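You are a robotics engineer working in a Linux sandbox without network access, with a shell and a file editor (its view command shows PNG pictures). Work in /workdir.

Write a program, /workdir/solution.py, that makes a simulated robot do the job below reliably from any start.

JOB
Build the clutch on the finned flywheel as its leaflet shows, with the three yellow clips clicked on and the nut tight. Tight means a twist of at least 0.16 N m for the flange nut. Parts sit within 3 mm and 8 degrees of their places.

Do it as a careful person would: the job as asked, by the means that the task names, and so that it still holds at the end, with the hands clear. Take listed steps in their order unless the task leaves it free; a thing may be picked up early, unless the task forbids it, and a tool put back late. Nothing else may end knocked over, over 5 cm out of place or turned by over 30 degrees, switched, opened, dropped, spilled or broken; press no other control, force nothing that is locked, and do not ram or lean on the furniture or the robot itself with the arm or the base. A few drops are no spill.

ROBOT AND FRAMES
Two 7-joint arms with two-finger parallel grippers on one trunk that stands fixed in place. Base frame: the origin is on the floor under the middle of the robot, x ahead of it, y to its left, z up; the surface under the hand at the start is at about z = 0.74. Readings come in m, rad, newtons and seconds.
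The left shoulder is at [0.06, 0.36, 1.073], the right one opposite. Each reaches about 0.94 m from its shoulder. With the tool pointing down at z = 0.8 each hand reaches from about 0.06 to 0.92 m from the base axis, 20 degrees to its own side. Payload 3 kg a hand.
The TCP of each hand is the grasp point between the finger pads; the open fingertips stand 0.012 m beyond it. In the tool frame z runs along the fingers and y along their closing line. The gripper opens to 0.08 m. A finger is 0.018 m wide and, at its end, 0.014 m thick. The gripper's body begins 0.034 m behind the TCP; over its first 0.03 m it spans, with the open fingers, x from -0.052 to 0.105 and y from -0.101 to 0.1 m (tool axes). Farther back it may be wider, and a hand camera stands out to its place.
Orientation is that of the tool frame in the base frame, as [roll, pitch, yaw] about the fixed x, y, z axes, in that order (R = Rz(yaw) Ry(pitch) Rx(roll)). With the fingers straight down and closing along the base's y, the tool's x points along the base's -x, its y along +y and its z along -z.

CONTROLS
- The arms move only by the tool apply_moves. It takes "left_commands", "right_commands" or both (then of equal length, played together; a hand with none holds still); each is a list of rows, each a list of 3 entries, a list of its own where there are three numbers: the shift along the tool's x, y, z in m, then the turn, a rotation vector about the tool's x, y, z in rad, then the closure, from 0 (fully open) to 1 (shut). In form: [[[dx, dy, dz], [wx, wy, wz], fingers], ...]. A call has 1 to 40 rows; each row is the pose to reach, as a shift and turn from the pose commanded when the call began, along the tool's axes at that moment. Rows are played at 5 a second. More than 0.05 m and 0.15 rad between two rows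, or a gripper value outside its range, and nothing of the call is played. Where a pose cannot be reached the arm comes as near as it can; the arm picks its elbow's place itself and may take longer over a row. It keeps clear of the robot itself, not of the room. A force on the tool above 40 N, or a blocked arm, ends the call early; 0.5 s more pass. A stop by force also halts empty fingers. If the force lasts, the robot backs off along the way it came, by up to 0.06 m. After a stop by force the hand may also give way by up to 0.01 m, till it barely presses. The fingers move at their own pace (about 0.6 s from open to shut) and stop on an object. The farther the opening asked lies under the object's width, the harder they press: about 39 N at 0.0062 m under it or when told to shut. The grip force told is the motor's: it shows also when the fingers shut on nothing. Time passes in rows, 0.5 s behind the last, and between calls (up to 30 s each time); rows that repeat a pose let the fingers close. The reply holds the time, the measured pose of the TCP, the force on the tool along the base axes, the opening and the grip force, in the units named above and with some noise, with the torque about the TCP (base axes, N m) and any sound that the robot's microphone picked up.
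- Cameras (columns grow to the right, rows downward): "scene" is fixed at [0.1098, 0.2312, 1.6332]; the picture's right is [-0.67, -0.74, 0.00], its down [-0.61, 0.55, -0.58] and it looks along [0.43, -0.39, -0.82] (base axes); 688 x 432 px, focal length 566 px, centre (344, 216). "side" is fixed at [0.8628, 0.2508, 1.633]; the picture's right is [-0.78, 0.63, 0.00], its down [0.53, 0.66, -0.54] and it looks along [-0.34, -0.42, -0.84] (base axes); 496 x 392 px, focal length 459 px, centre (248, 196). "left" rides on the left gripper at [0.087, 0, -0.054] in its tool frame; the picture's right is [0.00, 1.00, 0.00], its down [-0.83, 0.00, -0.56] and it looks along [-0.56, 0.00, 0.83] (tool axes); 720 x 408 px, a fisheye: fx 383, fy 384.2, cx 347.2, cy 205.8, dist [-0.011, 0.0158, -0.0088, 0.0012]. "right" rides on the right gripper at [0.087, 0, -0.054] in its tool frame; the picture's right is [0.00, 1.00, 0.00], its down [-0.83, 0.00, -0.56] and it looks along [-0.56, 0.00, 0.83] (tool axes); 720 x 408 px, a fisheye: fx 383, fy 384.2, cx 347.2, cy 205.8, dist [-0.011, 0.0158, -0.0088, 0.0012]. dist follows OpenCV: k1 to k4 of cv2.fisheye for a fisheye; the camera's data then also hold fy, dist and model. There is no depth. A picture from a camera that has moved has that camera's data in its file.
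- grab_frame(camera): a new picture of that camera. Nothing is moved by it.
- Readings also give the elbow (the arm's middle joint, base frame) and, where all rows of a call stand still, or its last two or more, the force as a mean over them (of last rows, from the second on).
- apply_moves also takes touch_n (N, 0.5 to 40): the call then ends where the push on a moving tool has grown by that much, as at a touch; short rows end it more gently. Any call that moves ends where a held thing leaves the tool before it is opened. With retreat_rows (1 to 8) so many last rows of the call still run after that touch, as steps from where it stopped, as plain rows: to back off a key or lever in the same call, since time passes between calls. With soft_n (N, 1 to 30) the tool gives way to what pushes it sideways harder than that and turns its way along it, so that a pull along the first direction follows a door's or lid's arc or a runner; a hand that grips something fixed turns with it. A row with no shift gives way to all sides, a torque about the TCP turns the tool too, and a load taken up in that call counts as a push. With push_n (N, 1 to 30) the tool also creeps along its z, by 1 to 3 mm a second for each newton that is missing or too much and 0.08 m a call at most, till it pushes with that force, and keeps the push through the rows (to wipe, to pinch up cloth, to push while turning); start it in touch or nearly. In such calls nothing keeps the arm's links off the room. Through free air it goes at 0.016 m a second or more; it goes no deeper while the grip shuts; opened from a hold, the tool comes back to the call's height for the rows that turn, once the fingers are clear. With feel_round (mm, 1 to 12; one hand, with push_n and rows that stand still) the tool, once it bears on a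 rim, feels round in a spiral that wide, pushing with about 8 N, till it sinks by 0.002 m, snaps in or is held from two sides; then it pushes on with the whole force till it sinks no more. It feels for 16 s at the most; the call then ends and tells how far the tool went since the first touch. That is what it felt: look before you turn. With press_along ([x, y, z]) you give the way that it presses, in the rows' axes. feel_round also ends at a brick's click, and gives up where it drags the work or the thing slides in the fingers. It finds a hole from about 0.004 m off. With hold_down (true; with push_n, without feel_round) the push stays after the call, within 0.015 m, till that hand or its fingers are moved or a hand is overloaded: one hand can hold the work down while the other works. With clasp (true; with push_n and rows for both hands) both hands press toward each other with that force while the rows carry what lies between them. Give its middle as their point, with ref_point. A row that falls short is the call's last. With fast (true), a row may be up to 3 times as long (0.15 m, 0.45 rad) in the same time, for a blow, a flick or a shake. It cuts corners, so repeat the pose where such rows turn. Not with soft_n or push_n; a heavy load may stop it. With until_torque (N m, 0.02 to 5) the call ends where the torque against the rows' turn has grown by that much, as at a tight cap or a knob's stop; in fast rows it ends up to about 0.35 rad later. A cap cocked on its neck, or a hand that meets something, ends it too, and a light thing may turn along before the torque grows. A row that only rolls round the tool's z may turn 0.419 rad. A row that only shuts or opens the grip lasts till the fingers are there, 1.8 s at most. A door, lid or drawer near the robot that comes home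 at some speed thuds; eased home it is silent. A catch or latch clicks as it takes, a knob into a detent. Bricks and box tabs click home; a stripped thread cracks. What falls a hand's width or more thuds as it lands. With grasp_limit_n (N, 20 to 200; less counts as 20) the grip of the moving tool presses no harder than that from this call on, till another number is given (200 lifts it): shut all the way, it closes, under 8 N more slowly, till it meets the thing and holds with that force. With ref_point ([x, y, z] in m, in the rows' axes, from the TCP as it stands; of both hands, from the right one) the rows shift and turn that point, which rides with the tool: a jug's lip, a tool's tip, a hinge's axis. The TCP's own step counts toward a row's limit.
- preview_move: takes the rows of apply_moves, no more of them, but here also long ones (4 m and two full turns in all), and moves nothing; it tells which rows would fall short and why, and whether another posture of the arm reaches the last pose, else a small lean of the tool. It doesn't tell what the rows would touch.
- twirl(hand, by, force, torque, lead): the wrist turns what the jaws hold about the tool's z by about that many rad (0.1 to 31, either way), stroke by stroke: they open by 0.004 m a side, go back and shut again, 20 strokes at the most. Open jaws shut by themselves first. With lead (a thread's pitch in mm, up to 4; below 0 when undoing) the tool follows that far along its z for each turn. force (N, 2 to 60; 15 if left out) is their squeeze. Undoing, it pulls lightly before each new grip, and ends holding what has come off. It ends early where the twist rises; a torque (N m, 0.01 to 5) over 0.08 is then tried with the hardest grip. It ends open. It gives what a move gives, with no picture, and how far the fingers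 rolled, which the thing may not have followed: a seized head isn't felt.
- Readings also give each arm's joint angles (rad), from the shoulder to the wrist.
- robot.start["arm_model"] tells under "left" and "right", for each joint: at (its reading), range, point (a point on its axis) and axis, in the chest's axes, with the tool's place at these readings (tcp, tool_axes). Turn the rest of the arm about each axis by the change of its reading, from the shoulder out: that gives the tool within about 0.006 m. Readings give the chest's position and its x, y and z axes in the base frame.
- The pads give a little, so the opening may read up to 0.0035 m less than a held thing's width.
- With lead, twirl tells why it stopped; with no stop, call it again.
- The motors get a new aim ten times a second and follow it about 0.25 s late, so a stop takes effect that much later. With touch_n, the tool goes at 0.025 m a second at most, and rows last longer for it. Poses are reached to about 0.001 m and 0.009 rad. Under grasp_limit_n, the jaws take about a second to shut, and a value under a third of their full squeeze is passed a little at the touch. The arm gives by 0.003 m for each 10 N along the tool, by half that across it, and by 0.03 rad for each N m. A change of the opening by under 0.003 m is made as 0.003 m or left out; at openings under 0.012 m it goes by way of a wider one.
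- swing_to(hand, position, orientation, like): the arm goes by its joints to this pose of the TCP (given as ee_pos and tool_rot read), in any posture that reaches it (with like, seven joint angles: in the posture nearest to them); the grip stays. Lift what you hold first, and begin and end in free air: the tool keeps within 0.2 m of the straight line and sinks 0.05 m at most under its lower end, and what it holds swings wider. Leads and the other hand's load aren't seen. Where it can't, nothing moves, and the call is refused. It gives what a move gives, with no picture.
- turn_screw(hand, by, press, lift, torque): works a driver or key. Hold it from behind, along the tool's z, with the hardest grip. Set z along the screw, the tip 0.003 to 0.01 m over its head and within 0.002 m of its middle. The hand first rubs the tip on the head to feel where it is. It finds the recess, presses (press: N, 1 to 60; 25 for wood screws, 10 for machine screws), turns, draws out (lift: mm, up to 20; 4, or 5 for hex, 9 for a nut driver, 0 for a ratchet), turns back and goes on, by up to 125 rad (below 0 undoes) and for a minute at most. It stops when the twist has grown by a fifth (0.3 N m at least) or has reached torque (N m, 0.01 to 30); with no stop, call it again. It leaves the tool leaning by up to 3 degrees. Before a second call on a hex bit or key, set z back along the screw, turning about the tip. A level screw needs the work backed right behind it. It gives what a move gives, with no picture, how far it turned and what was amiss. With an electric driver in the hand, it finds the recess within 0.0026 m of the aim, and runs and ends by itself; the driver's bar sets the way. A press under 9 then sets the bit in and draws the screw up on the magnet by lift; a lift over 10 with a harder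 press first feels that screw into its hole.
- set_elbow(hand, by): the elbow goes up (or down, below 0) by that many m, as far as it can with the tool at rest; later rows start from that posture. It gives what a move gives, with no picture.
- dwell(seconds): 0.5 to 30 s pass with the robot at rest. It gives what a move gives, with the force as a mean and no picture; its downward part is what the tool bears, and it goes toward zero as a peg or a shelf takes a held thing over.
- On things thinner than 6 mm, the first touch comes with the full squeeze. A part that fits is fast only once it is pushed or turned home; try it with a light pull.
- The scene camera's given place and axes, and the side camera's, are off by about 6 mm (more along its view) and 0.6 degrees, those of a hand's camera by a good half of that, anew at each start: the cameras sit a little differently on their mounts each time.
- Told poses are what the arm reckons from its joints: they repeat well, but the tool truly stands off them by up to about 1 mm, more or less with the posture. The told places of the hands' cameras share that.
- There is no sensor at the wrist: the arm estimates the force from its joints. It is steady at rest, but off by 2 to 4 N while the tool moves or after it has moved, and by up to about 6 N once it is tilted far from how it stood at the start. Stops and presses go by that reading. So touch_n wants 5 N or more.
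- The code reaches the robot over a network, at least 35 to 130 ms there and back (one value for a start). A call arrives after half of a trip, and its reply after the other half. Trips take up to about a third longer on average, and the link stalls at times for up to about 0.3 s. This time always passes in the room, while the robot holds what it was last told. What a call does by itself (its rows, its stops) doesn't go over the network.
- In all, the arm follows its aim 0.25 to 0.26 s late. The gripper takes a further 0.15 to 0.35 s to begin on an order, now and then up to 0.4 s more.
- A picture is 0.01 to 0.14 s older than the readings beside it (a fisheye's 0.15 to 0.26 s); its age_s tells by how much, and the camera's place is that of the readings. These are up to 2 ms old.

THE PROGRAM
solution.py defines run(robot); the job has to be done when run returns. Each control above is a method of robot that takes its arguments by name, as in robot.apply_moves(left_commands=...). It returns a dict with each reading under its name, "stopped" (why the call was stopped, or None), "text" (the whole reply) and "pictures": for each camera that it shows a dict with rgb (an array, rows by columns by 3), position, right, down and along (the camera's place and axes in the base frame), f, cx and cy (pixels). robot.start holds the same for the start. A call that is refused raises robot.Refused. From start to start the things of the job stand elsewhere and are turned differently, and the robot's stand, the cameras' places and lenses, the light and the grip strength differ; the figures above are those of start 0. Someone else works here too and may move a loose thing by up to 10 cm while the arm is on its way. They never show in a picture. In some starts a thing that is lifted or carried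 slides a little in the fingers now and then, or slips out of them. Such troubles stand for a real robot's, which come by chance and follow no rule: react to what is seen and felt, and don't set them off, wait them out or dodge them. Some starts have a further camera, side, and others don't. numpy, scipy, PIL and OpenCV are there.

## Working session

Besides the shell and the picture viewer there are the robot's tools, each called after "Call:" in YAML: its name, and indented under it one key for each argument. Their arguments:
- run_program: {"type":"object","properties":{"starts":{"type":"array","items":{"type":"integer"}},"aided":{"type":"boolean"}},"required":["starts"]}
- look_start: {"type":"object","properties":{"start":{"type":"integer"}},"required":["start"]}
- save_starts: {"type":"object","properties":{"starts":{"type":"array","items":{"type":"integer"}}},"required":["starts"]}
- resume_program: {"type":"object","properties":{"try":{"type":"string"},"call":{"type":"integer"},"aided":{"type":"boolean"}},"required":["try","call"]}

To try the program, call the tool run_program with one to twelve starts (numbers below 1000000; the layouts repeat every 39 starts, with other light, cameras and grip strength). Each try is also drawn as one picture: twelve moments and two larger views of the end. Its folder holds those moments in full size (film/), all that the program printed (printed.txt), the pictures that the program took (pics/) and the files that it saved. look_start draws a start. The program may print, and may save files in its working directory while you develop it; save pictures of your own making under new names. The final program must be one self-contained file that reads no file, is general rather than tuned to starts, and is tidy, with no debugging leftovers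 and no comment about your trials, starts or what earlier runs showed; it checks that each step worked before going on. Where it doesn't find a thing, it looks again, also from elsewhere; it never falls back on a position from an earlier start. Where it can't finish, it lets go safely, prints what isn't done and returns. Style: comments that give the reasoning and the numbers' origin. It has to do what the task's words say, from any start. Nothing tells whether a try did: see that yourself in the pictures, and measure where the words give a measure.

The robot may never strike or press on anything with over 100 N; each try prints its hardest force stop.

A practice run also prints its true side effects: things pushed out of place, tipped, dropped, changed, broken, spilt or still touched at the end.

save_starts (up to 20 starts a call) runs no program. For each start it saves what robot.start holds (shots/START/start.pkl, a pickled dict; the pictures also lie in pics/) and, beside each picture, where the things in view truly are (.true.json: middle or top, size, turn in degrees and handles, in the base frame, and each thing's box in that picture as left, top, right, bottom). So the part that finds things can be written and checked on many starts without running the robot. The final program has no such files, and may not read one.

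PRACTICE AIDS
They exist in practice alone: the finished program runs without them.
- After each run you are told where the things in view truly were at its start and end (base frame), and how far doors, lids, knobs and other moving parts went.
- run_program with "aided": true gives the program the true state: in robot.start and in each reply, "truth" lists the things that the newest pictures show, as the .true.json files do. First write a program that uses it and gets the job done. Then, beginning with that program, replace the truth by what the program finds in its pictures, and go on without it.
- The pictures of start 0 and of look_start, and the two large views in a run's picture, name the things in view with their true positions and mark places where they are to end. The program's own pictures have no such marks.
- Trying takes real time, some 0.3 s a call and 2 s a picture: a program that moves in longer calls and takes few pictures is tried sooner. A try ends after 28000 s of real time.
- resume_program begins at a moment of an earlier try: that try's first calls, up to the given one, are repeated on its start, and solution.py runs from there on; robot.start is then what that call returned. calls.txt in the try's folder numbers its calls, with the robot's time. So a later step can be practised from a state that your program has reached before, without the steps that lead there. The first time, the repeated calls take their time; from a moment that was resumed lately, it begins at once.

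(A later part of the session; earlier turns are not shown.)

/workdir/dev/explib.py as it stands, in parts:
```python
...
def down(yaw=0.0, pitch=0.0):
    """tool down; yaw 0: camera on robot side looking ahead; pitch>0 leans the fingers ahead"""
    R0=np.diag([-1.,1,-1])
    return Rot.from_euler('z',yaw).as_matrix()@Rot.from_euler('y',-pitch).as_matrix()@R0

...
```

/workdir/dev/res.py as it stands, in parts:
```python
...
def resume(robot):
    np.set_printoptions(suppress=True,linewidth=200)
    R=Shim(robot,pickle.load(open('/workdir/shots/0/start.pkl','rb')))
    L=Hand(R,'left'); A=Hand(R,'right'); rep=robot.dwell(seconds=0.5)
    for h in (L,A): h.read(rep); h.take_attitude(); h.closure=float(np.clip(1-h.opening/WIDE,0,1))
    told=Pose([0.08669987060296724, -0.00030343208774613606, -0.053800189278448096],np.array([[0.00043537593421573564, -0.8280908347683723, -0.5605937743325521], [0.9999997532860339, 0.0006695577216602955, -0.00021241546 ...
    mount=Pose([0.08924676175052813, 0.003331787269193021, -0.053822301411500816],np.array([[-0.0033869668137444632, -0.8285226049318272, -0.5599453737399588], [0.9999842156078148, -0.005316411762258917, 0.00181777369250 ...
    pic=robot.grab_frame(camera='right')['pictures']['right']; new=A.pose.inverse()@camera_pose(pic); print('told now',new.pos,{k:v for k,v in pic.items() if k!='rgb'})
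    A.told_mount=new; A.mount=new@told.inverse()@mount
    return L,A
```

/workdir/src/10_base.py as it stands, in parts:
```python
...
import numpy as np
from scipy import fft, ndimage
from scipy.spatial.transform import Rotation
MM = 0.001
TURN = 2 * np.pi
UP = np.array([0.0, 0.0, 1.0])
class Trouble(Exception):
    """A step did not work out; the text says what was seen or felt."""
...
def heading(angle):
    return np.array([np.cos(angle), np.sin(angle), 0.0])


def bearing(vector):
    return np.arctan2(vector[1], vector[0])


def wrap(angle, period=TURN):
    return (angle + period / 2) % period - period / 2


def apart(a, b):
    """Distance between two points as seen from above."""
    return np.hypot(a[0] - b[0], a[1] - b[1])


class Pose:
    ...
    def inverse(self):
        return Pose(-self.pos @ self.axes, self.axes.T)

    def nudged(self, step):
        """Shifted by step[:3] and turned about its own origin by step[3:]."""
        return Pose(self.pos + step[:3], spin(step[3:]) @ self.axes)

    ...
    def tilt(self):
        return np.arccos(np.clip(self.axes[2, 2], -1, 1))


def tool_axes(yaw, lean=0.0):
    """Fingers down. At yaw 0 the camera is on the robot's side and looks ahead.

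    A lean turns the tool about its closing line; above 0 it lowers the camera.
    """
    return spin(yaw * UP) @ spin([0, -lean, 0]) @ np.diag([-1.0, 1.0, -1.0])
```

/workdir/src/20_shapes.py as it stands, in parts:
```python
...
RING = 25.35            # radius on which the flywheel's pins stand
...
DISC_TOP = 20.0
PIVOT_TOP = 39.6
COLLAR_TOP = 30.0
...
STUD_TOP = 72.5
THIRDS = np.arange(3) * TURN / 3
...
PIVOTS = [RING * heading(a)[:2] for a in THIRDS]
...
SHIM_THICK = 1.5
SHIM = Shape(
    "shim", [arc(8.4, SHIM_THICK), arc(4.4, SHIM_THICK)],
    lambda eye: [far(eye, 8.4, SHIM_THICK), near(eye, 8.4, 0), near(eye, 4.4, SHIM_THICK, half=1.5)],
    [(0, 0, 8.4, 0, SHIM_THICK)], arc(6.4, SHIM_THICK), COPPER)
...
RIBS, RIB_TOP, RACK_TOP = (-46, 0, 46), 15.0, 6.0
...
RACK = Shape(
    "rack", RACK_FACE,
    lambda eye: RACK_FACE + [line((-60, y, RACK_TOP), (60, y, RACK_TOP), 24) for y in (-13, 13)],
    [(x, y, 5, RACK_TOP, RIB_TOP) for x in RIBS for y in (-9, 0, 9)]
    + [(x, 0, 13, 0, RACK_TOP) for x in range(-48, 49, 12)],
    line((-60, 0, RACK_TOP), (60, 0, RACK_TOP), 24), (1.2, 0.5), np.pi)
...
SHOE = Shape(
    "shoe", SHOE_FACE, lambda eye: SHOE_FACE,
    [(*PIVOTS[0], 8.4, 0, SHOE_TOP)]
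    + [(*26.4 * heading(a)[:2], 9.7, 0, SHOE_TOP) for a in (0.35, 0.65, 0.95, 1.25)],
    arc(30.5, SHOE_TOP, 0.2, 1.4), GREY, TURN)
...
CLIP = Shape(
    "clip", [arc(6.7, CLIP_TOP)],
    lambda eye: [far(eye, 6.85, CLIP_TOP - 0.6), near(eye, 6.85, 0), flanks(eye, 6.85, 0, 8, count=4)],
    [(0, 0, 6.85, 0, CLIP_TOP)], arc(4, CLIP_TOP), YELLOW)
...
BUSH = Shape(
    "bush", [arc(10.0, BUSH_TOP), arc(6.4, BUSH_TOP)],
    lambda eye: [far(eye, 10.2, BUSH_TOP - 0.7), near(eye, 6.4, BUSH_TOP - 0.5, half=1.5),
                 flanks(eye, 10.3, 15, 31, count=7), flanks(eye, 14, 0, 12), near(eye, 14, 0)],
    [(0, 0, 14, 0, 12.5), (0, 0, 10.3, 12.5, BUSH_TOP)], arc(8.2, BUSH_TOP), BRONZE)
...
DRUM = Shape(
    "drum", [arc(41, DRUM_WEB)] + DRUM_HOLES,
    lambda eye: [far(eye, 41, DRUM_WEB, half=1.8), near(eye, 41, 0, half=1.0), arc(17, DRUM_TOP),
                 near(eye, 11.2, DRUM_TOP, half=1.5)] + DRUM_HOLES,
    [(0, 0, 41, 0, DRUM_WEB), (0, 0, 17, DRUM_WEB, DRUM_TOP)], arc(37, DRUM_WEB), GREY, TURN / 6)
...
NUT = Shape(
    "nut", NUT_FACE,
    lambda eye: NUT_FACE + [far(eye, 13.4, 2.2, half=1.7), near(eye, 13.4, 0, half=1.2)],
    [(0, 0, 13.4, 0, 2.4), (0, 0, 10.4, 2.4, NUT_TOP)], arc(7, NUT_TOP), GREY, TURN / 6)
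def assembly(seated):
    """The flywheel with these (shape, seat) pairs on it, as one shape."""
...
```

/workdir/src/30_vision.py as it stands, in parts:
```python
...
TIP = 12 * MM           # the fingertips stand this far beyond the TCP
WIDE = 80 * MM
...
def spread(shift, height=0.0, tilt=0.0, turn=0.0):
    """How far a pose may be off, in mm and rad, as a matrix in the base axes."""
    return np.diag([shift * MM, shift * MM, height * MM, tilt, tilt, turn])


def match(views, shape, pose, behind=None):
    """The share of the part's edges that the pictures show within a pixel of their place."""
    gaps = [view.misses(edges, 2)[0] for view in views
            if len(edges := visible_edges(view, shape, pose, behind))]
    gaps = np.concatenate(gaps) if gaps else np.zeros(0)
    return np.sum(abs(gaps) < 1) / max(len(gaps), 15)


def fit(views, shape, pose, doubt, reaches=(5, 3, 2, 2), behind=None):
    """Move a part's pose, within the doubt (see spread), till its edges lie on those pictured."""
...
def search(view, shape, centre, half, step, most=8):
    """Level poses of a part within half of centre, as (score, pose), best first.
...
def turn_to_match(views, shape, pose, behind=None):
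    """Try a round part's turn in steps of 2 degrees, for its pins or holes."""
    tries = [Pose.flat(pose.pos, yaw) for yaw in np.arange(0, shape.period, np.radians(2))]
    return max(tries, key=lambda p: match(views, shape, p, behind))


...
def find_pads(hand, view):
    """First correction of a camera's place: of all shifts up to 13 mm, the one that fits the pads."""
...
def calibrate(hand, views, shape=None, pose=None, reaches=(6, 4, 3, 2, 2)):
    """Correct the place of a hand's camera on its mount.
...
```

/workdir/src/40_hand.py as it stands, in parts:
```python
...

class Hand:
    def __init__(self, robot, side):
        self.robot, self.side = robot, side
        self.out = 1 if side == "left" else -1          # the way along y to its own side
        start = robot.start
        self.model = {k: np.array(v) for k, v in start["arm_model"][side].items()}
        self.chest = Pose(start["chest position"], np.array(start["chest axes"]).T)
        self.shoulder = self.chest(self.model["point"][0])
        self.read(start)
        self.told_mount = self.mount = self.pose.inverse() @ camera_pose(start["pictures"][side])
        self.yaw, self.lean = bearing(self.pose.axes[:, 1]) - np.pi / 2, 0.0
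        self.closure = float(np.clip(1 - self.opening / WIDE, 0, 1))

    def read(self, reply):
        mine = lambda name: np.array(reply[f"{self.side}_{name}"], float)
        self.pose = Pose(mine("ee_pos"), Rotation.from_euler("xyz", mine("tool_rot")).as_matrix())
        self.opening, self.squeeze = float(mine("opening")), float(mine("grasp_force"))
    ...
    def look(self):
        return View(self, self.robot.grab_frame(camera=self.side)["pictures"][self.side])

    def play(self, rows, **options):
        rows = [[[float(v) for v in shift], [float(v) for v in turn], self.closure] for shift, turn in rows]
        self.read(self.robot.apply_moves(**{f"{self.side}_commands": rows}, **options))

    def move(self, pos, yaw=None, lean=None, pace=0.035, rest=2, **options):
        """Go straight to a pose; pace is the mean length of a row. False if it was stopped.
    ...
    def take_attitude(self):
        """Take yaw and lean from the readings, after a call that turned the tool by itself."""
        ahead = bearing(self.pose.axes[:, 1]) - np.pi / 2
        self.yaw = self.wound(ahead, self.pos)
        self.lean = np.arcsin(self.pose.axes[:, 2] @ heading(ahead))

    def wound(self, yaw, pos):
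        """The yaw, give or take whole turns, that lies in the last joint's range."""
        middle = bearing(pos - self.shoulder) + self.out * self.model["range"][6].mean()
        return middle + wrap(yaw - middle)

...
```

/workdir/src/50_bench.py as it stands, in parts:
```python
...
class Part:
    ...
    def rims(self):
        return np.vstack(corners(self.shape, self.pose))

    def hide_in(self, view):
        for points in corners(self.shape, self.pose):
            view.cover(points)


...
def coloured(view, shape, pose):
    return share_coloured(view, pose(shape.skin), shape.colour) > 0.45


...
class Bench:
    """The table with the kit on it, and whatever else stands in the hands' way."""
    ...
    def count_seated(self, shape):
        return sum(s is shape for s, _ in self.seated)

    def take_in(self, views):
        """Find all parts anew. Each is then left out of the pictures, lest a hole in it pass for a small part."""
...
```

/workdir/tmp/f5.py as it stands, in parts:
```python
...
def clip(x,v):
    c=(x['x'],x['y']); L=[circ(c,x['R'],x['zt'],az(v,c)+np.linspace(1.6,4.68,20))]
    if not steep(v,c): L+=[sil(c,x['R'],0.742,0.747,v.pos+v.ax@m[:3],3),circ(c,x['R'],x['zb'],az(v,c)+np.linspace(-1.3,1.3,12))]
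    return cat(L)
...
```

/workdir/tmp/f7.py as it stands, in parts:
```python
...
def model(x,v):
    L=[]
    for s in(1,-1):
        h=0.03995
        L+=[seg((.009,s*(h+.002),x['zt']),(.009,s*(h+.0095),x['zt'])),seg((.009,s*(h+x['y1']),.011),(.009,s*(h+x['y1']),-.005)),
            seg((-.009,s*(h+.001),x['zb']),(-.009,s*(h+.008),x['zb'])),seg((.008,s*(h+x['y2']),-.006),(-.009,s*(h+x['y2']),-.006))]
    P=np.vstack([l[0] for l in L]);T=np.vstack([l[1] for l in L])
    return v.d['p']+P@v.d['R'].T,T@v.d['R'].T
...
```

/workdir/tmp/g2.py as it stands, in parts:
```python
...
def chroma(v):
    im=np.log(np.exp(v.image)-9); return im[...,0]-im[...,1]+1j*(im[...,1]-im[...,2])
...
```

View /workdir/tmp/m.png

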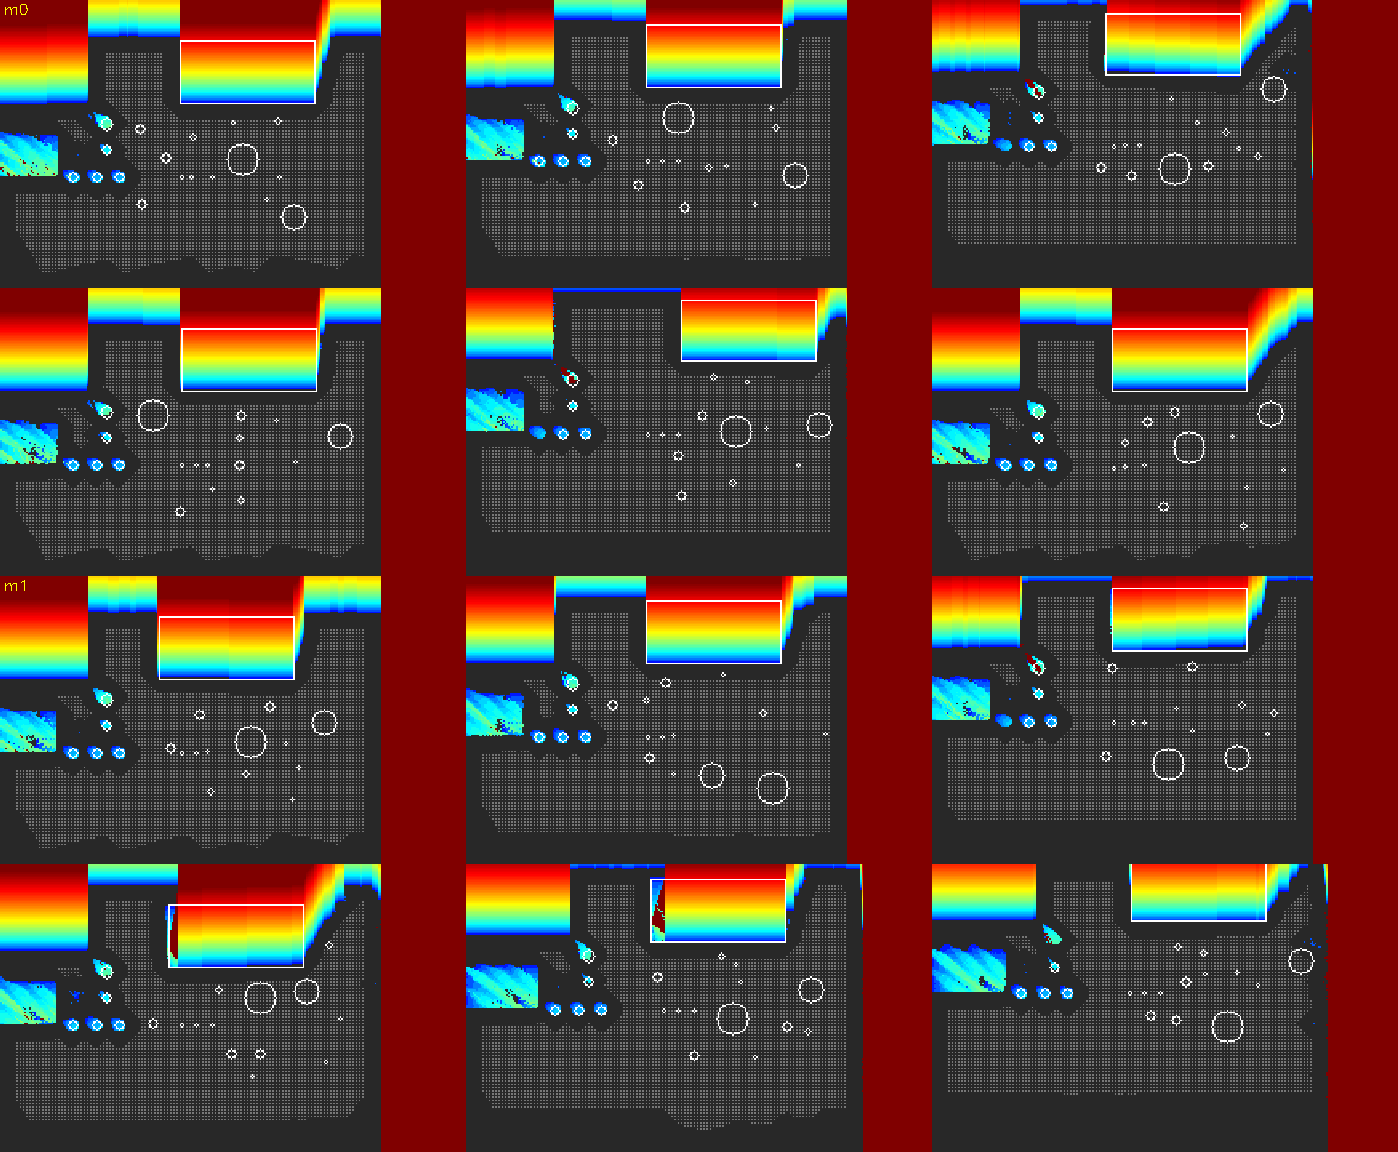

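```bash
cd /workdir; sed -i '/self.height = height$/d' src/50_bench.py; python3 - <<'E'
s=open('/workdir/src/40_hand.py').read()
a=s.index("    def wound(self"); 
s=s[:a]+'''    def settle(self, pos):
        """Take out the last half millimetre that friction in the joints leaves."""
        for _ in range(2):
            if apart(pos, self.pos) > 0.4 * MM:
                self.move(self.pos + 0.7 * (pos - self.pos), rest=1)

    def press(self, force, rows, **options):
        self.play([STILL] * rows, push_n=force, **options)

    def ease(self):
        """Take a push off again: the arm gives 0.3 mm for each newton."""
        self.play([((0, 0, -0.3 * MM * max(self.force[2], 0)), STILL[1])] * 2)

    def set_jaws(self, opening, **options):
        self.closure = float(np.clip(1 - opening / WIDE, 0, 1))
        self.play([STILL] * 3, **options)

    def mid_yaw(self, pos):
        """The yaw at which the last joint is in the middle of its range."""
        return bearing(pos - self.shoulder) + self.out * self.model["range"][6].mean()

    def wound(self, yaw, pos):
        """The yaw, give or take whole turns, that lies nearest to that."""
        return self.mid_yaw(pos) + wrap(yaw - self.mid_yaw(pos))

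    def wrist(self, tool):
        """The wrist's centre lies 0.21 m behind the TCP and 0.088 m aside, toward the shoulder."""
        back = tool((0, 0, -0.21))
        aside = (self.shoulder - back) @ tool.axes * (1, 1, 0)
        return back + 0.088 * tool.axes @ aside / np.linalg.norm(aside)

    def stretch(self, pos, yaw, lean=0.0):
        """How far the wrist is from the shoulder; without end if the last joint is within 0.2 rad of a stop."""
        if abs(yaw - self.mid_yaw(pos)) > np.ptp(self.model["range"][6]) / 2 - 0.2:
            return np.inf
        return np.linalg.norm(self.wrist(Pose(pos, tool_axes(yaw, lean))) - self.shoulder)

    def room(self, points, pos, yaw, lean, opening):
        """How near the hand and wrist come to any of these points, 30 mm counting as ample."""
        tool = Pose(pos, tool_axes(yaw, lean))
        points = points[np.linalg.norm(points - tool((0, 0, -0.15)), axis=1) < 0.25]
        p = tool.inverse()(points) / MM
        p[:, 1] = abs(p[:, 1])
        half = opening / 2 / MM
        boxes = [((-9, 0, -6), (9, half + 14, 12)),          # fingers and what they close over
                 ((-11, 0, -34), (11, half + 27, -6)),       # their roots
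                 ((-52, 0, -110), (40, 101, -34)),           # body
                 ((40, 0, -110), (125, 35, -34))]            # camera
        gaps = [np.linalg.norm(np.maximum(np.maximum(low - p, p - high), 0), axis=1) for low, high in boxes]
        gaps.append(np.hypot(np.maximum(np.hypot(p[:, 0], p[:, 1]) - 65, 0), np.maximum(p[:, 2] + 110, 0)))
        gaps.append(np.linalg.norm(points - self.wrist(tool), axis=1) / MM - 90)
        return np.min(gaps, initial=30) * MM
'''
s=s.replace('''class Hand:
''','''STILL = ((0, 0, 0), (0, 0, 0))
REACH = 0.695           # shoulder to wrist; the arm is straight at 0.72


class Hand:
''')
s=s.replace('''        self.closure = float(np.clip(1 - self.opening / WIDE, 0, 1))

    def read''','''        self.closure = float(np.clip(1 - self.opening / WIDE, 0, 1))
        self.wood = None        # the table's colour to this hand's camera
        self.load = None

    def read''')
open('/workdir/src/40_hand.py','w').write(s)
E
cat > src/60_plan.py <<'E'


# ---------------------------------------------------------------------------
# Choosing grips and places
# ---------------------------------------------------------------------------

ALL_ROUND = np.arange(24) * TURN / 24
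# Leaning gains reach, or room at a wall. Beyond 0.3 rad the camera would meet the table.
LEANS = (0.0, 0.15, -0.15, 0.3, -0.3, -0.45, -0.6)

# A shoe is held end to end, from its pivot boss to the far corner of its lining:
# only there do the fingers fit in between its neighbours on the flywheel.
SHOE_TURN, SHOE_GRIP = 0.558, (18.9, 16.0, 5.5)

SEATS = {
    SHIM: [Pose(np.append(p, DISC_TOP) * MM) for p in PIVOTS],
    SHOE: [Pose.flat((DISC_TOP + SHIM_THICK) * MM * UP, a) for a in THIRDS],
    CLIP: [Pose(np.append(p, 33.8) * MM) for p in PIVOTS],
    BUSH: [Pose(COLLAR_TOP * MM * UP)],
    DRUM: [Pose(22 * MM * UP)],
    NUT: [Pose(62 * MM * UP)],
}


class Hold:
    """A way to hold a part, in its own frame and in mm.

    point    where the middle between the fingertips goes
    turns    the tool's yaws that it allows
    feel     the fingertips first touch what the part lies on
    final    the part can go onto the flywheel when held so
    """

    def __init__(self, point, turns, opening, width, feel=False, final=True):
        self.point, self.opening, self.width = np.array(point) * MM, opening * MM, width * MM
        self.turns, self.feel, self.final = turns, feel, final


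def shim_hold(bench, shim):
    if shim.pose.pos[2] < bench.level + RACK_TOP / 2 * MM or not bench.rack or apart(shim.middle, bench.rack.middle) > 0.07:
        return Hold((0, 0, 0), ALL_ROUND, 24, 16.8, feel=True)
    along, _, height = bench.rack.pose.inverse()(shim.middle) / MM
    ends = bench.rack.yaw + np.array([0, np.pi])
    flat = shim.pose.tilt < 0.2
    if flat and height > RIB_TOP - 3:
        # It overhangs its rib, so the fingertips can go below it.
        return Hold((0, 0, -2), ends + np.pi / 2, 26, 16.8)
    # Between the ribs the jaws close across the rack, 1.5 mm clear of the nearest rib.
    off = min((along - rib for rib in RIBS), key=abs)
    shift = np.sign(off) * max(15.5 - abs(off), 0) * heading(bench.rack.yaw)
    return Hold(shift - 2 * (not flat) * UP, ends, 22, 16.8, feel=flat, final=flat)


def holds(bench, part):
    """The heights keep the gripper's body, 46 mm above the fingertips, off the stud once a part is seated."""
    if part is bench.flywheel:
        if bench.count_seated(BUSH):
            return [Hold((0, 0, 63), ALL_ROUND, 24, 8)]
        return [Hold((0, 0, 44), ALL_ROUND, 26, 11.8)]
    if part.shape is SHIM:
        return [shim_hold(bench, part)]
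    return {
        SHOE: [Hold(SHOE_GRIP, SHOE_TURN + np.array([0, np.pi]), 60, 51.5),
               Hold(26.4 * heading(0.8) + 4 * UP, 0.8 + np.array([1, -1]) * np.pi / 2, 32, 19.5, final=False)],
        CLIP: [Hold((0, 0, 2.5), ALL_ROUND, 24, 13.7)],
        BUSH: [Hold((0, 0, 18), ALL_ROUND, 36, 21.5)],
        DRUM: [Hold((0, 0, 27), ALL_ROUND, 50, 34)],
        NUT: [Hold((0, 0, 5), np.pi / 2 + np.arange(6) * TURN / 6, 34, 19)],
    }[part.shape]


def effort(hand, obstacles, pos, yaw, lean, opening):
    """How ill a pose suits the hand; without end if it is out of reach or leaves under 3 mm of room."""
    stretch = hand.stretch(pos, yaw, lean)
    if stretch > REACH:
        return np.inf
    room = hand.room(obstacles, pos, yaw, lean, opening)
    if room < 3 * MM:
        return np.inf
    return (3 * (1 - room / 0.03) ** 2 + 4 * abs(lean) + 30 * max(stretch - 0.67, 0)
            + 0.1 * abs(yaw - bearing(pos - hand.shoulder)))


class Grip:
    """A hold as one hand takes it."""

    def __init__(self, hand, hold, turn, lean):
        self.hand, self.hold, self.turn, self.lean = hand, hold, turn, lean

    def stance(self, part):
        """Position, yaw and lean of the tool."""
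        tips = Pose.flat(part.pose.pos, part.yaw)(self.hold.point)
        yaw = self.hand.wound(part.yaw + self.turn, tips)
        # A leaning finger takes the part 4 mm from its low corner, which stays at the hold's height.
        pad = (5 * MM * np.sign(self.lean), 0, TIP)
        return tips + 4 * MM * abs(np.sin(self.lean)) * UP - tool_axes(yaw, self.lean) @ pad, yaw, self.lean


def grips(bench, part, hands, leans):
    """All grips that are possible where the part lies, as (effort, grip), best first."""
    obstacles = bench.obstacles(part, bench.rack if part.shape is SHIM else None)
    tries = [Grip(hand, hold, turn, lean)
             for hand in hands for hold in holds(bench, part) for turn in hold.turns for lean in leans]
    rated = [(effort(grip.hand, obstacles, *grip.stance(part), grip.hold.opening), grip) for grip in tries]
    return sorted((pair for pair in rated if pair[0] < np.inf), key=lambda pair: pair[0])


def seat_yaw(bench, shape, seat, grip):
    """The best yaw of the tool over a seat, as (effort, yaw)."""
    hand, target = grip.hand, bench.flywheel.pose @ seat
    if shape is SHOE:
        # With the camera outside the ring of pins, the shaft hides nothing.
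        tries = [(0.3 * (grip.turn == SHOE_TURN), target.yaw + grip.turn)]
    elif shape in (SHIM, CLIP):
        inward = bearing(bench.flywheel.middle - target.pos)
        tries = [(abs(off), inward + off) for off in (0, 0.3, -0.3, 0.6, -0.6)]
    elif shape is NUT:
        tries = [(0, hand.mid_yaw(target.pos) + STROKE / 2)]
    else:
        tries = [(0, bearing(target.pos - hand.shoulder))]
    tries = [(cost, hand.wound(yaw, target.pos)) for cost, yaw in tries]
    return min((cost if hand.stretch(target.pos + 0.045 * UP, yaw) < np.inf else np.inf, yaw) for cost, yaw in tries)


def straight_on(bench, part, hand):
    """The best (grip, seat) with which this hand takes the part right onto the flywheel, or None."""
    taken = [seat for shape, seat in bench.seated if shape is part.shape]
    free = [seat for seat in SEATS[part.shape]
            if not any(apart(seat(part.shape.middle), other(part.shape.middle)) < 0.01 for other in taken)]
    plans = [(cost + seat_yaw(bench, part.shape, seat, grip)[0], grip, seat)
             for cost, grip in grips(bench, part, [hand], [0.0]) if grip.hold.final for seat in free]
    best = min(plans, key=lambda plan: plan[0], default=[np.inf])
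    return best[1:] if best[0] < np.inf else None


def can_work(bench, hand, place):
    """Whether the hand can stand upright over any pin, turned any way, with the flywheel at this place."""
    pos = place + 0.042 * UP
    return (hand.stretch(pos, hand.mid_yaw(pos)) < REACH - 0.035
            and all(hand.room(bench.fixtures, pos - RING * MM * heading(yaw), yaw, 0.0, WIDE) > 8 * MM
                    for yaw in ALL_ROUND[::2]))


def free_places(bench, part, near):
    """Places on the bare table for this part, those with room all round and near the given point first."""
    others = bench.obstacles(part)
    room = spatial.KDTree(others[:, :2]).query(bench.bare[:, :2])[0] - part.shape.radius
    ample = 0.025 if part is bench.flywheel else 0.045
    cost = np.linalg.norm((bench.bare - near)[:, :2], axis=1) + 8 * np.maximum(ample - room, 0)
    return [np.append(bench.bare[i, :2], bench.level) for i in np.argsort(cost) if room[i] > 0.012]
E
cat > src/70_job.py <<'E'


# ---------------------------------------------------------------------------
# Handling
# ---------------------------------------------------------------------------

class Load:
    """A part in the fingers; held is its pose in the tool frame."""

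    def __init__(self, part, grip, held):
        self.part, self.grip, self.held = part, grip, held

    def hang(self, lean):
        """How far the part or the fingertips reach below the TCP."""
        lowest = Part(self.part.shape, Pose(axes=tool_axes(0.0, lean)) @ self.held).rims()[:, 2].min()
        return max(-lowest, TIP * np.cos(lean) + 9 * MM * abs(np.sin(lean)))

    def tcp_for(self, place, yaw, lean=0.0, point=(0, 0, 0)):
        """Where the TCP has to be for this point of the part to be at that place."""
        return place - tool_axes(yaw, lean) @ self.held(point)


def back_to(height, pos, yaw, lean):
    """The point at this height on the tool's axis."""
    axis = tool_axes(yaw, lean)[:, 2]
    return pos + axis * (height - pos[2]) / axis[2]


class Handler:
    """Looks for parts, takes them, carries them and puts them down."""

    def __init__(self, robot):
        self.hands = [Hand(robot, side) for side in ("left", "right")]
        self.bench = Bench()

    def free_height(self, hand):
        """The TCP's height at which the fingers and their load pass 12 mm over the stud."""
        return self.bench.level + (STUD_TOP + 12) * MM + (hand.load.hang(hand.lean) if hand.load else TIP)

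    def go(self, hand, pos, yaw=None, lean=None, **options):
        hand.move(pos, yaw, lean, **options)
        self.check_load(hand)
        if hand.stopped or np.linalg.norm(hand.pos - pos) > 6 * MM:
            raise Trouble(f"the {hand.side} hand was stopped short ({hand.stopped or 'out of reach'})")

    def check_load(self, hand):
        if hand.load and hand.opening < hand.load.grip.hold.width - 4.5 * MM:
            name, hand.load = hand.load.part.shape.name, None
            raise Trouble(f"the {name} has left the fingers")

    def rise(self, hand, height=None, **options):
        height = height or self.free_height(hand)
        if hand.pos[2] < height - 3 * MM:
            self.go(hand, back_to(height, hand.pos, hand.yaw, hand.lean), **{"pace": 0.02, "rest": 0, **options})

    def route(self, hand, end):
        """Stances that lead to this one. The hand turns on the way, or else where it has room to."""
        start = (hand.pos, hand.yaw, hand.lean)
        hub = (start[0] + end[0]) / 2
        hub[:2] = hand.shoulder[:2] + (0.45, -0.2 * hand.out)
        routes = [[end]] + [[(at, np.clip(start[1], *hand.yaw_range(at)), start[2]),
                             (at, np.clip(end[1], *hand.yaw_range(at)), end[2]), end]
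                            for at in (start[0], end[0], hub)]

        def least_room(route):
            stances = [[a + s * (b - a) for a, b in zip(*leg)]
                       for leg in zip([start] + route, route) for s in np.linspace(0, 1, 16)]
            return min(hand.room(self.bench.fixtures, *stance, hand.opening)
                       - max(min(hand.stretch(*stance), 1) - REACH, 0) for stance in stances)

        # No route has more room than its ends.
        enough = min(0.015, *(hand.room(self.bench.fixtures, *s, hand.opening) - 2 * MM for s in (start, end)))
        return next((route for route in routes if least_room(route) >= enough), None) or max(routes, key=least_room)

    def travel(self, hand, pos, yaw, lean=0.0):
        """Go up, across and, if pos is lower than the free height, stop above it."""
        self.rise(hand)
        end = (back_to(max(self.free_height(hand), pos[2]), pos, yaw, lean), yaw, lean)
        for stance in self.route(hand, end):
            if np.linalg.norm(stance[0] - hand.pos) + 0.1 * abs(stance[1] - hand.yaw) + abs(stance[2] - hand.lean) > 2 * MM:
                self.go(hand, *stance, pace=0.025 if hand.load else 0.035, rest=2 * (stance is end))

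    def park(self, hand):
        self.travel(hand, np.array([0.33, 0.38 * hand.out, self.bench.level + 0.31]), 0.0)

    def use(self, hand):
        for other in self.hands:
            if other is not hand:
                self.park(other)

    def survey(self):
        """Picture the whole table from 0.25 m up, in three rows, and find everything anew."""
        views = []
        for hand, rows in zip(self.hands, ((0.17,), (-0.35, -0.09))):
            self.use(hand)
            hand.set_jaws(WIDE)
            mine, xs = [], [0.37, 0.51, 0.64, 0.77]
            for y in rows:
                for x in xs:
                    self.travel(hand, np.array([x, y, self.bench.level + 0.25]), 0.0)
                    mine.append(hand.look())
                xs.reverse()
            if hand.wood is None:
                find_pads(hand, mine[0])
                hand.wood = np.median(np.vstack([view.chroma[view.clear > 0] for view in mine]), axis=0) @ (1, 1j)
            views += mine
        self.bench.take_in(views)

    def look_at_rack(self):
        """Find the rack, which is as brown as the table, from close by and through the shims on it."""
        shims = [part for part in self.bench.loose if part.shape is SHIM]
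        centre = np.append(np.median([shim.middle for shim in shims], axis=0)[:2], self.bench.level)
        hand = min(self.hands, key=lambda h: apart(h.shoulder, centre) - 0.05 * (h.side == "right"))
        self.use(hand)
        yaw, views = bearing(centre - hand.shoulder), []
        for aside in (0.035, -0.035):
            self.travel(hand, centre + 0.11 * UP + aside * heading(yaw + np.pi / 2), yaw)
            views.append(hand.look())
        poses = [fit(views, RACK, pose, spread(3, 0.3, 0, 0.05))
                 for view in views for _, pose in search(view, RACK, centre, 0.06, 0.7 * MM, 3)]
        pose = max(poses, key=lambda p: match(views, RACK, p), default=None)
        if pose is None or match(views, RACK, pose) < 0.35:
            raise Trouble("the shims' rack is not to be seen")
        self.bench.rack = Part(RACK, pose)
        for shim in shims:
            if apart(shim.middle, pose.pos) < 0.07:
                self.locate(views, shim)
                shim.known = True

    def locate(self, views, part):
        """Measure a part that should be within 15 mm of where it was seen last."""
        shape, view = part.shape, views[-1]
        doubt, levels, tilts = spread(3, 0.3, 0, 0.05 * bool(shape.period)), [self.bench.level], [np.zeros(3)]
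        if shape is SHIM and len(views) > 1:
            # Two pictures also tell its height and tilt. One that leans on a rib does so at 35 degrees.
            doubt, levels = spread(3, 3, 0.2), self.bench.level + np.array([0, RACK_TOP, 10.5, RIB_TOP]) * MM
            if self.bench.rack:
                tilts += [s * 0.6 * self.bench.rack.pose.axes[:, 1] for s in (1, -1)]
        elif shape is SHIM:
            levels = [part.pose.pos[2]]
        starts = [part.pose]
        for level in levels:
            for _, pose in search(view, shape, np.append(part.middle[:2], level), 0.015, max(0.4 * MM, shape.radius / 70), 2):
                if part is self.bench.flywheel:
                    pose = turn_to_match(views, shape, pose)
                elif shape.period:
                    pose = Pose.flat(pose.pos, part.yaw + wrap(pose.yaw - part.yaw, shape.period))
                starts += [pose.nudged(np.r_[0, 0, 0, tilt]) for tilt in tilts]
        pose = max((fit(views, shape, start, doubt) for start in starts), key=lambda p: match(views, shape, p))
        if match(views, shape, pose) < 0.5 or not coloured(view, shape, pose):
            raise Trouble(f"the {shape.name} is not where it was")
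        part.pose = pose

    def examine(self, part, grip):
        """Hover over a part as for this grip and measure it."""
        hand, (pos, yaw, lean) = grip.hand, grip.stance(part)
        self.use(hand)
        hand.set_jaws(grip.hold.opening)
        self.travel(hand, pos, yaw, lean)
        views = [hand.look()]
        if part.shape is SHIM:
            self.go(hand, back_to(pos[2] + 0.03, pos, yaw, lean))
            views.append(hand.look())
        self.locate(views, part)

    def take(self, part, grip):
        hand, shape, hold = grip.hand, part.shape, grip.hold
        self.use(hand)
        if abs(hand.opening - hold.opening) > 1.5 * MM:
            hand.set_jaws(hold.opening)
        pos, yaw, lean = grip.stance(part)
        low = pos[2] + max(shape.height - hold.point[2] + 0.012, 0.03)
        if apart(back_to(hand.pos[2], pos, yaw, lean), hand.pos) > 0.008 or abs(yaw - hand.yaw) + abs(lean - hand.lean) > 0.1:
            self.travel(hand, pos, yaw, lean)
        self.go(hand, back_to(low, pos, yaw, lean), yaw, lean, pace=0.02)
        view = hand.look()
        part.pose = fit([view], shape, part.pose, spread(2, 0.2, 0, 0.05 * bool(shape.period)))
        if match([view], shape, part.pose) < 0.4:
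            raise Trouble(f"the {shape.name} is not where it was")
        pos, yaw, lean = grip.stance(part)
        above = back_to(low - 0.008, pos, yaw, lean)
        self.go(hand, above, yaw, lean, rest=1)
        hand.settle(above)
        if hold.feel:
            self.go(hand, back_to(pos[2] + 3 * MM, pos, yaw, lean), pace=0.004, rest=0, touch_n=8)
            if hand.move(pos - 4 * MM * UP, pace=0.0006, touch_n=5):
                raise Trouble("the fingertips found nothing under the shim")
        else:
            self.go(hand, pos, pace=0.004, rest=1, touch_n=8)
        hand.set_jaws(0.0)
        if not -4 * MM < hand.opening - hold.width < 2 * MM:
            raise Trouble(f"the jaws closed to {hand.opening / MM:.1f} mm on the {shape.name}")
        held = hand.pose.inverse() @ part.pose
        held.pos[1] -= (hand.pose.inverse()(Pose.flat(part.pose.pos, part.yaw)(hold.point)))[1]   # the jaws centre it
        hand.load = Load(part, grip, held)
        self.go(hand, back_to(hand.pos[2] + 0.015, hand.pos, hand.yaw, lean), pace=0.005)
        self.measure_load(hand, hand.look())

    def measure_load(self, hand, view):
        load = hand.load
        shape = load.part.shape
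        pose = fit([view], shape, view.tool @ load.held, spread(1, 0.5, 0.03, 0.05 * bool(shape.period)))
        load.held = view.tool.inverse() @ pose
        Part(shape, pose).hide_in(view)

    def put_down(self, hand, near, suits=lambda part: True):
        """Set the load on the bare table, at a place and turn that suit what is to follow."""
        load, lean = hand.load, hand.lean
        part, shape = load.part, load.part.shape
        obstacles, opening = self.bench.obstacles(part), load.grip.hold.opening
        for place in free_places(self.bench, part, near)[:1500:3]:
            tries = []
            for yaw in ALL_ROUND[::2]:
                yaw = hand.wound(yaw, place)
                pos = load.tcp_for(place, yaw, lean, shape.middle)
                pos[2] = place[2] + load.hang(lean)
                tries.append((effort(hand, obstacles, pos, yaw, lean, opening), pos, yaw))
            for cost, pos, yaw in sorted(tries, key=lambda t: t[0])[:3]:
                turned = (Pose(pos, tool_axes(yaw, lean)) @ load.held).yaw if shape.period else 0.0
                part.pose = Pose.flat(place, turned) @ Pose(-shape.middle)
                if cost < np.inf and suits(part):
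                    self.travel(hand, pos, yaw, lean)
                    self.go(hand, back_to(pos[2] + 0.045, pos, yaw, lean), pace=0.015, rest=0)
                    hand.move(pos - 0.5 * MM * UP, pace=0.003, touch_n=6)
                    self.check_load(hand)
                    self.release(hand, opening)
                    return
        raise Trouble(f"there is no free place for the {shape.name}")

    def release(self, hand, opening):
        hand.set_jaws(opening)
        hand.load = None
        self.rise(hand)


# ---------------------------------------------------------------------------
# The job
# ---------------------------------------------------------------------------

STROKE = 4 * TURN / 6           # four flats of the nut, well within the last joint's range
LEAD = 1.25 * MM / TURN         # the M8 stud's thread, per rad
PATIENCE = 14                   # setbacks after which the job is given up


class Job(Handler):
    def __init__(self, robot):
        super().__init__(robot)
        self.worker, self.calibrated = None, []

    def build(self):
        """The leaflet's order: shims, shoes, clips, bush, drum, nut."""
        setbacks, ready = 0, False
        for shape, seats in SEATS.items():
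            while self.bench.count_seated(shape) < len(seats):
                try:
                    if not ready:
                        self.prepare()
                        ready = True
                    self.mount(shape)
                except Trouble as trouble:
                    setbacks += 1
                    print(f"Setback {setbacks}: {trouble}.")
                    if setbacks >= PATIENCE:
                        raise
                    self.let_go()
                    ready = False

    def let_go(self):
        """Put down what is held and draw the hands back."""
        for hand in self.hands:
            try:
                if hand.load:
                    self.rise(hand)
                    self.put_down(hand, self.staging())
            except Trouble as trouble:
                print(f"While putting down: {trouble}.")
            if not hand.load:
                hand.set_jaws(min(max(hand.opening + 6 * MM, (1 - hand.closure) * WIDE), WIDE))
                hand.move(back_to(max(self.free_height(hand), hand.pos[2]), hand.pos, hand.yaw, hand.lean), pace=0.015)

    def staging(self):
        """A point between the flywheel and the robot's middle, near which parts are put down."""
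        return (self.bench.flywheel.middle + (0.5, -0.1 if self.worker is self.hands[1] else 0.1, 0)) / 2

    def prepare(self):
        """Find everything, see that a hand can work all round the flywheel, and measure that closely."""
        bench = self.bench
        self.survey()
        if not bench.rack:
            if not any(part.shape is SHIM for part in bench.loose):
                raise Trouble("no shim is to be seen")
            self.look_at_rack()
        flywheel = bench.flywheel
        by_nearness = sorted(self.hands, key=lambda h: apart(h.shoulder, flywheel.middle) - 0.1 * (h is self.worker))
        able = [hand for hand in by_nearness if can_work(bench, hand, flywheel.middle)]
        self.worker = hand = (able or by_nearness)[0]
        if not able:
            self.fetch(flywheel, flywheel.middle, lambda part: can_work(bench, hand, part.middle + 0.01 * heading(0)))
        self.use(hand)
        hand.set_jaws(WIDE)
        views = []
        for i, turn in enumerate((-0.7,) if hand in self.calibrated else (-0.7, -2.1, 0.7, 2.1)):
            yaw = hand.mid_yaw(flywheel.middle) - hand.out * turn
            self.travel(hand, flywheel.middle + (0.1 + 0.04 * (i == 0)) * UP + 0.015 * heading(yaw), yaw)
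            views.append(hand.look())
            if i == 0:
                self.locate(views, flywheel)
        if hand not in self.calibrated:
            flywheel.pose = calibrate(hand, views, flywheel.shape, flywheel.pose)
            if match(views, flywheel.shape, flywheel.pose) < 0.55:
                raise Trouble("the pictures of the flywheel do not agree")
            bench.level = flywheel.pose.pos[2]
            self.calibrated.append(hand)

    def fetch(self, part, near, suits):
        """Bring a part to where the working hand can take it upright, with either hand and leaning if need be."""
        for examined in (False, True):
            options = grips(self.bench, part, self.hands, LEANS)
            if not options:
                raise Trouble(f"no hand can get at the {part.shape.name}")
            grip = min(options, key=lambda pair: pair[0] + 0.3 * (pair[1].hand is not self.worker))[1]
            if not examined:
                self.examine(part, grip)
        self.take(part, grip)
        self.put_down(grip.hand, near, suits)

    def mount(self, shape):
        """Get one more part of this kind onto the flywheel, or at least nearer to it."""
        bench, hand = self.bench, self.worker
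        parts = [part for part in bench.loose if part.shape is shape]
        if not parts:
            raise Trouble(f"no loose {shape.name} is to be seen")
        part = min(parts, key=lambda p: apart(p.middle, bench.flywheel.middle))
        if shape is BUSH:
            self.close_shoes()
        plan = straight_on(bench, part, hand)
        if plan:
            self.examine(part, plan[0])
            plan = straight_on(bench, part, hand)
        if not plan:
            return self.fetch(part, self.staging(), lambda p: straight_on(bench, p, hand))
        grip, seat = plan
        self.take(part, grip)
        goal = self.line_up(seat)
        {SHIM: self.drop_shim, SHOE: self.lower_shoe, CLIP: self.click_clip,
         BUSH: self.lower_bush, DRUM: self.lower_drum, NUT: self.screw_nut}[shape](goal)
        self.inspect(part, seat)

    def measure_flywheel(self, view, shape=None):
        flywheel = self.bench.flywheel
        shape = shape or flywheel.shape
        start = Pose.flat(np.append(flywheel.middle[:2], self.bench.level), flywheel.yaw)
        flywheel.pose = fit([view], shape, start, spread(2, 0.2, 0, 0.03), (8, 5, 3, 2, 2))
        if match([view], shape, flywheel.pose) < 0.45:
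            self.locate([view], flywheel)

    def line_up(self, seat):
        """Bring the load 3 mm over the pin or stud that it goes onto. Returns the TCP's place once it is seated.

        Part and flywheel are measured in the same picture, so that what is left of the camera's error cancels.
        """
        bench, hand = self.bench, self.worker
        load = hand.load
        shape = load.part.shape
        lift = ((PIVOT_TOP if shape in (SHIM, SHOE, CLIP) else STUD_TOP) + 3) * MM - seat.pos[2]
        yaw = seat_yaw(bench, shape, seat, load.grip)[1]
        self.travel(hand, load.tcp_for(bench.flywheel.pose(seat.pos), yaw) + 0.015 * heading(yaw), yaw)
        for attempt in range(4):
            view = hand.look()
            self.measure_load(hand, view)
            self.measure_flywheel(view)
            target = bench.flywheel.pose @ seat
            if shape is SHOE:
                yaw += wrap(target.yaw - (Pose(axes=tool_axes(yaw)) @ load.held).yaw)
            goal = load.tcp_for(target.pos, yaw)
            if attempt and apart(goal, hand.pos) < 0.4 * MM:
                break
            if attempt == 0:
                self.go(hand, np.append(goal[:2], hand.pos[2]), yaw, rest=0)
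                self.go(hand, goal + (lift + 0.008) * UP, pace=0.012, rest=0)
                self.go(hand, goal + lift * UP, pace=0.004, touch_n=8)
            hand.settle(goal + lift * UP)
        return goal

    def lower(self, pos, pace=0.002, touch_n=6):
        """Go down to pos till something is felt; returns by how much the hand stays above it."""
        self.worker.move(np.append(self.worker.pos[:2], pos[2]), pace=pace, touch_n=touch_n)
        self.check_load(self.worker)
        return self.worker.pos[2] - pos[2]

    def drop_shim(self, goal):
        # The fingertips stop 2 mm over the guide pins; the shim falls the rest of the way down its pivot.
        if self.lower((self.bench.level + 33 * MM + TIP) * UP) > 2 * MM:
            raise Trouble("the shim did not go onto its pin")
        self.release(self.worker, 24 * MM)

    def lower_shoe(self, goal):
        # 2.5 mm above its seat the gripper's body is still 3 mm clear of the stud.
        if self.lower(goal + 2.5 * MM * UP) > 2 * MM:
            raise Trouble("the shoe did not go onto its pins")
        self.release(self.worker, self.worker.opening + 6 * MM)

    def click_clip(self, goal):
        hand = self.worker
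        # It meets its pin 3.5 mm above the seat, and snaps on at about 20 N.
        if self.lower(goal, 0.001, 5) > 5 * MM:
            raise Trouble("the clip did not go onto its pin")
        for force in (28, 36):
            hand.press(force, 14)
            clicked = "snap" in hand.text
            hand.ease()
            if clicked:
                return self.release(hand, 24 * MM)
        raise Trouble("the clip did not click")

    def close_shoes(self):
        """Pinch the linings inward from three sides, as the drum clears them by under a millimetre."""
        bench, hand = self.bench, self.worker
        self.use(hand)
        hand.set_jaws(WIDE)
        for k in range(3):
            # One finger bears on a lining 80 degrees from its pivot, where it has the most leverage.
            middle = hand.mid_yaw(bench.flywheel.middle)
            yaw = middle + wrap(bench.flywheel.yaw + np.radians(170) - middle, TURN / 6) + (k - 1) * TURN / 6
            if k == 0:
                self.travel(hand, bench.flywheel.middle, yaw)
                self.measure_flywheel(hand.look())
            self.go(hand, bench.flywheel.middle + 0.058 * UP, yaw, rest=0)
            self.go(hand, bench.flywheel.middle + (29 * MM + TIP) * UP, pace=0.004, rest=0, touch_n=8)
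            hand.set_jaws(66 * MM, grasp_limit_n=20)
            hand.set_jaws(WIDE, grasp_limit_n=200)
            self.rise(hand, bench.level + 0.058)
        self.rise(hand)

    def lower_bush(self, goal):
        if self.lower(goal - 1 * MM * UP, 0.003) > 3 * MM:
            raise Trouble("the bush did not go onto the shaft")
        self.release(self.worker, 32 * MM)

    def lower_drum(self, goal):
        hand = self.worker
        if self.lower(goal - 1 * MM * UP, 0.003) > 2.5 * MM:
            hand.press(25, 16)
            hand.ease()
        self.release(hand, 48 * MM)

    def measure_nut(self, pose):
        view = self.worker.look()
        axis = Pose.flat(np.append(self.bench.flywheel.middle[:2], pose.pos[2]), pose.yaw)
        pose = fit([view], NUT, axis, spread(0.2, 2, 0, 0.1))
        if match([view], NUT, pose) < 0.4:
            raise Trouble("the nut is not on the stud")
        return pose

    def roll(self, angle, sink=0.0, step=0.35, wait=0, **options):
        """Turn the tool clockwise, as seen from above, and go down by sink meanwhile."""
        hand, count = self.worker, int(np.ceil(abs(angle) / step))
        hand.play([STILL] * wait + [((0, 0, sink * i / count), (0, 0, angle * i / count)) for i in range(1, count + 1)],
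                  **options)
        hand.take_attitude()
        hand.lean = 0.0

    def screw_nut(self, goal):
        bench, hand = self.bench, self.worker
        # The stud's tip enters it by 3 mm before the thread begins, 7.5 mm above the seat.
        if not 5 * MM < self.lower(goal, 0.001, 5) < 9.5 * MM:
            raise Trouble("the nut did not go onto the stud")
        held, hand.load = hand.load.held, None
        seat, top_yaw, idle = bench.level + SEATS[NUT][0].pos[2], hand.yaw, []
        nut = hand.pose @ held
        for _ in range(16):
            if nut.pos[2] - seat > LEAD * STROKE + 0.3 * MM:
                self.roll(STROKE, LEAD * STROKE)
                idle.append(hand.torque[2])
            elif self.tighten(np.median(idle)):
                return self.release(hand, 30 * MM)
            nut = hand.pose @ held
            hand.set_jaws(30 * MM)
            back = np.round((top_yaw - hand.yaw) / (TURN / 6)) * TURN / 6
            self.roll(-back)
            nut = self.measure_nut(nut)
            yaw = hand.yaw + wrap(nut.yaw + np.pi / 2 - hand.yaw, TURN / 6)
            self.go(hand, nut.pos + (5 * MM + TIP) * UP, yaw, rest=1)
            hand.set_jaws(0.0)
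            held = hand.pose.inverse() @ nut
        raise Trouble("the nut did not get tight")

    def tighten(self, idle):
        hand = self.worker
        self.roll(STROKE - 0.3, step=0.13, wait=6, push_n=12, until_torque=0.28)
        self.roll(0.2, step=0.03, wait=3, push_n=12)
        twist = hand.torque[2] - idle
        self.roll(-0.01)
        hand.ease()
        return twist > 0.24

    def inspect(self, part, seat):
        """See that the part sits in its place, and note it there."""
        bench, hand, shape = self.bench, self.worker, part.shape
        bench.loose.remove(part)
        self.travel(hand, bench.flywheel.middle + 0.11 * UP + 0.015 * heading(hand.yaw), hand.yaw)
        view, flywheel = hand.look(), bench.flywheel
        if shape in (DRUM, NUT):
            seat = flywheel.pose.inverse() @ turn_to_match([view], shape, flywheel.pose @ seat)
        self.measure_flywheel(view, assembly(bench.seated + [(shape, seat)]))
        behind = (flywheel.shape, flywheel.pose)
        pose = fit([view], shape, flywheel.pose @ seat, spread(0.3, 3, 0, 0.05 * bool(shape.period)), behind=behind)
        found = flywheel.pose.inverse() @ pose
        if match([view], shape, pose, behind) < 0.4 or np.linalg.norm(found.pos - seat.pos) > 2 * MM:
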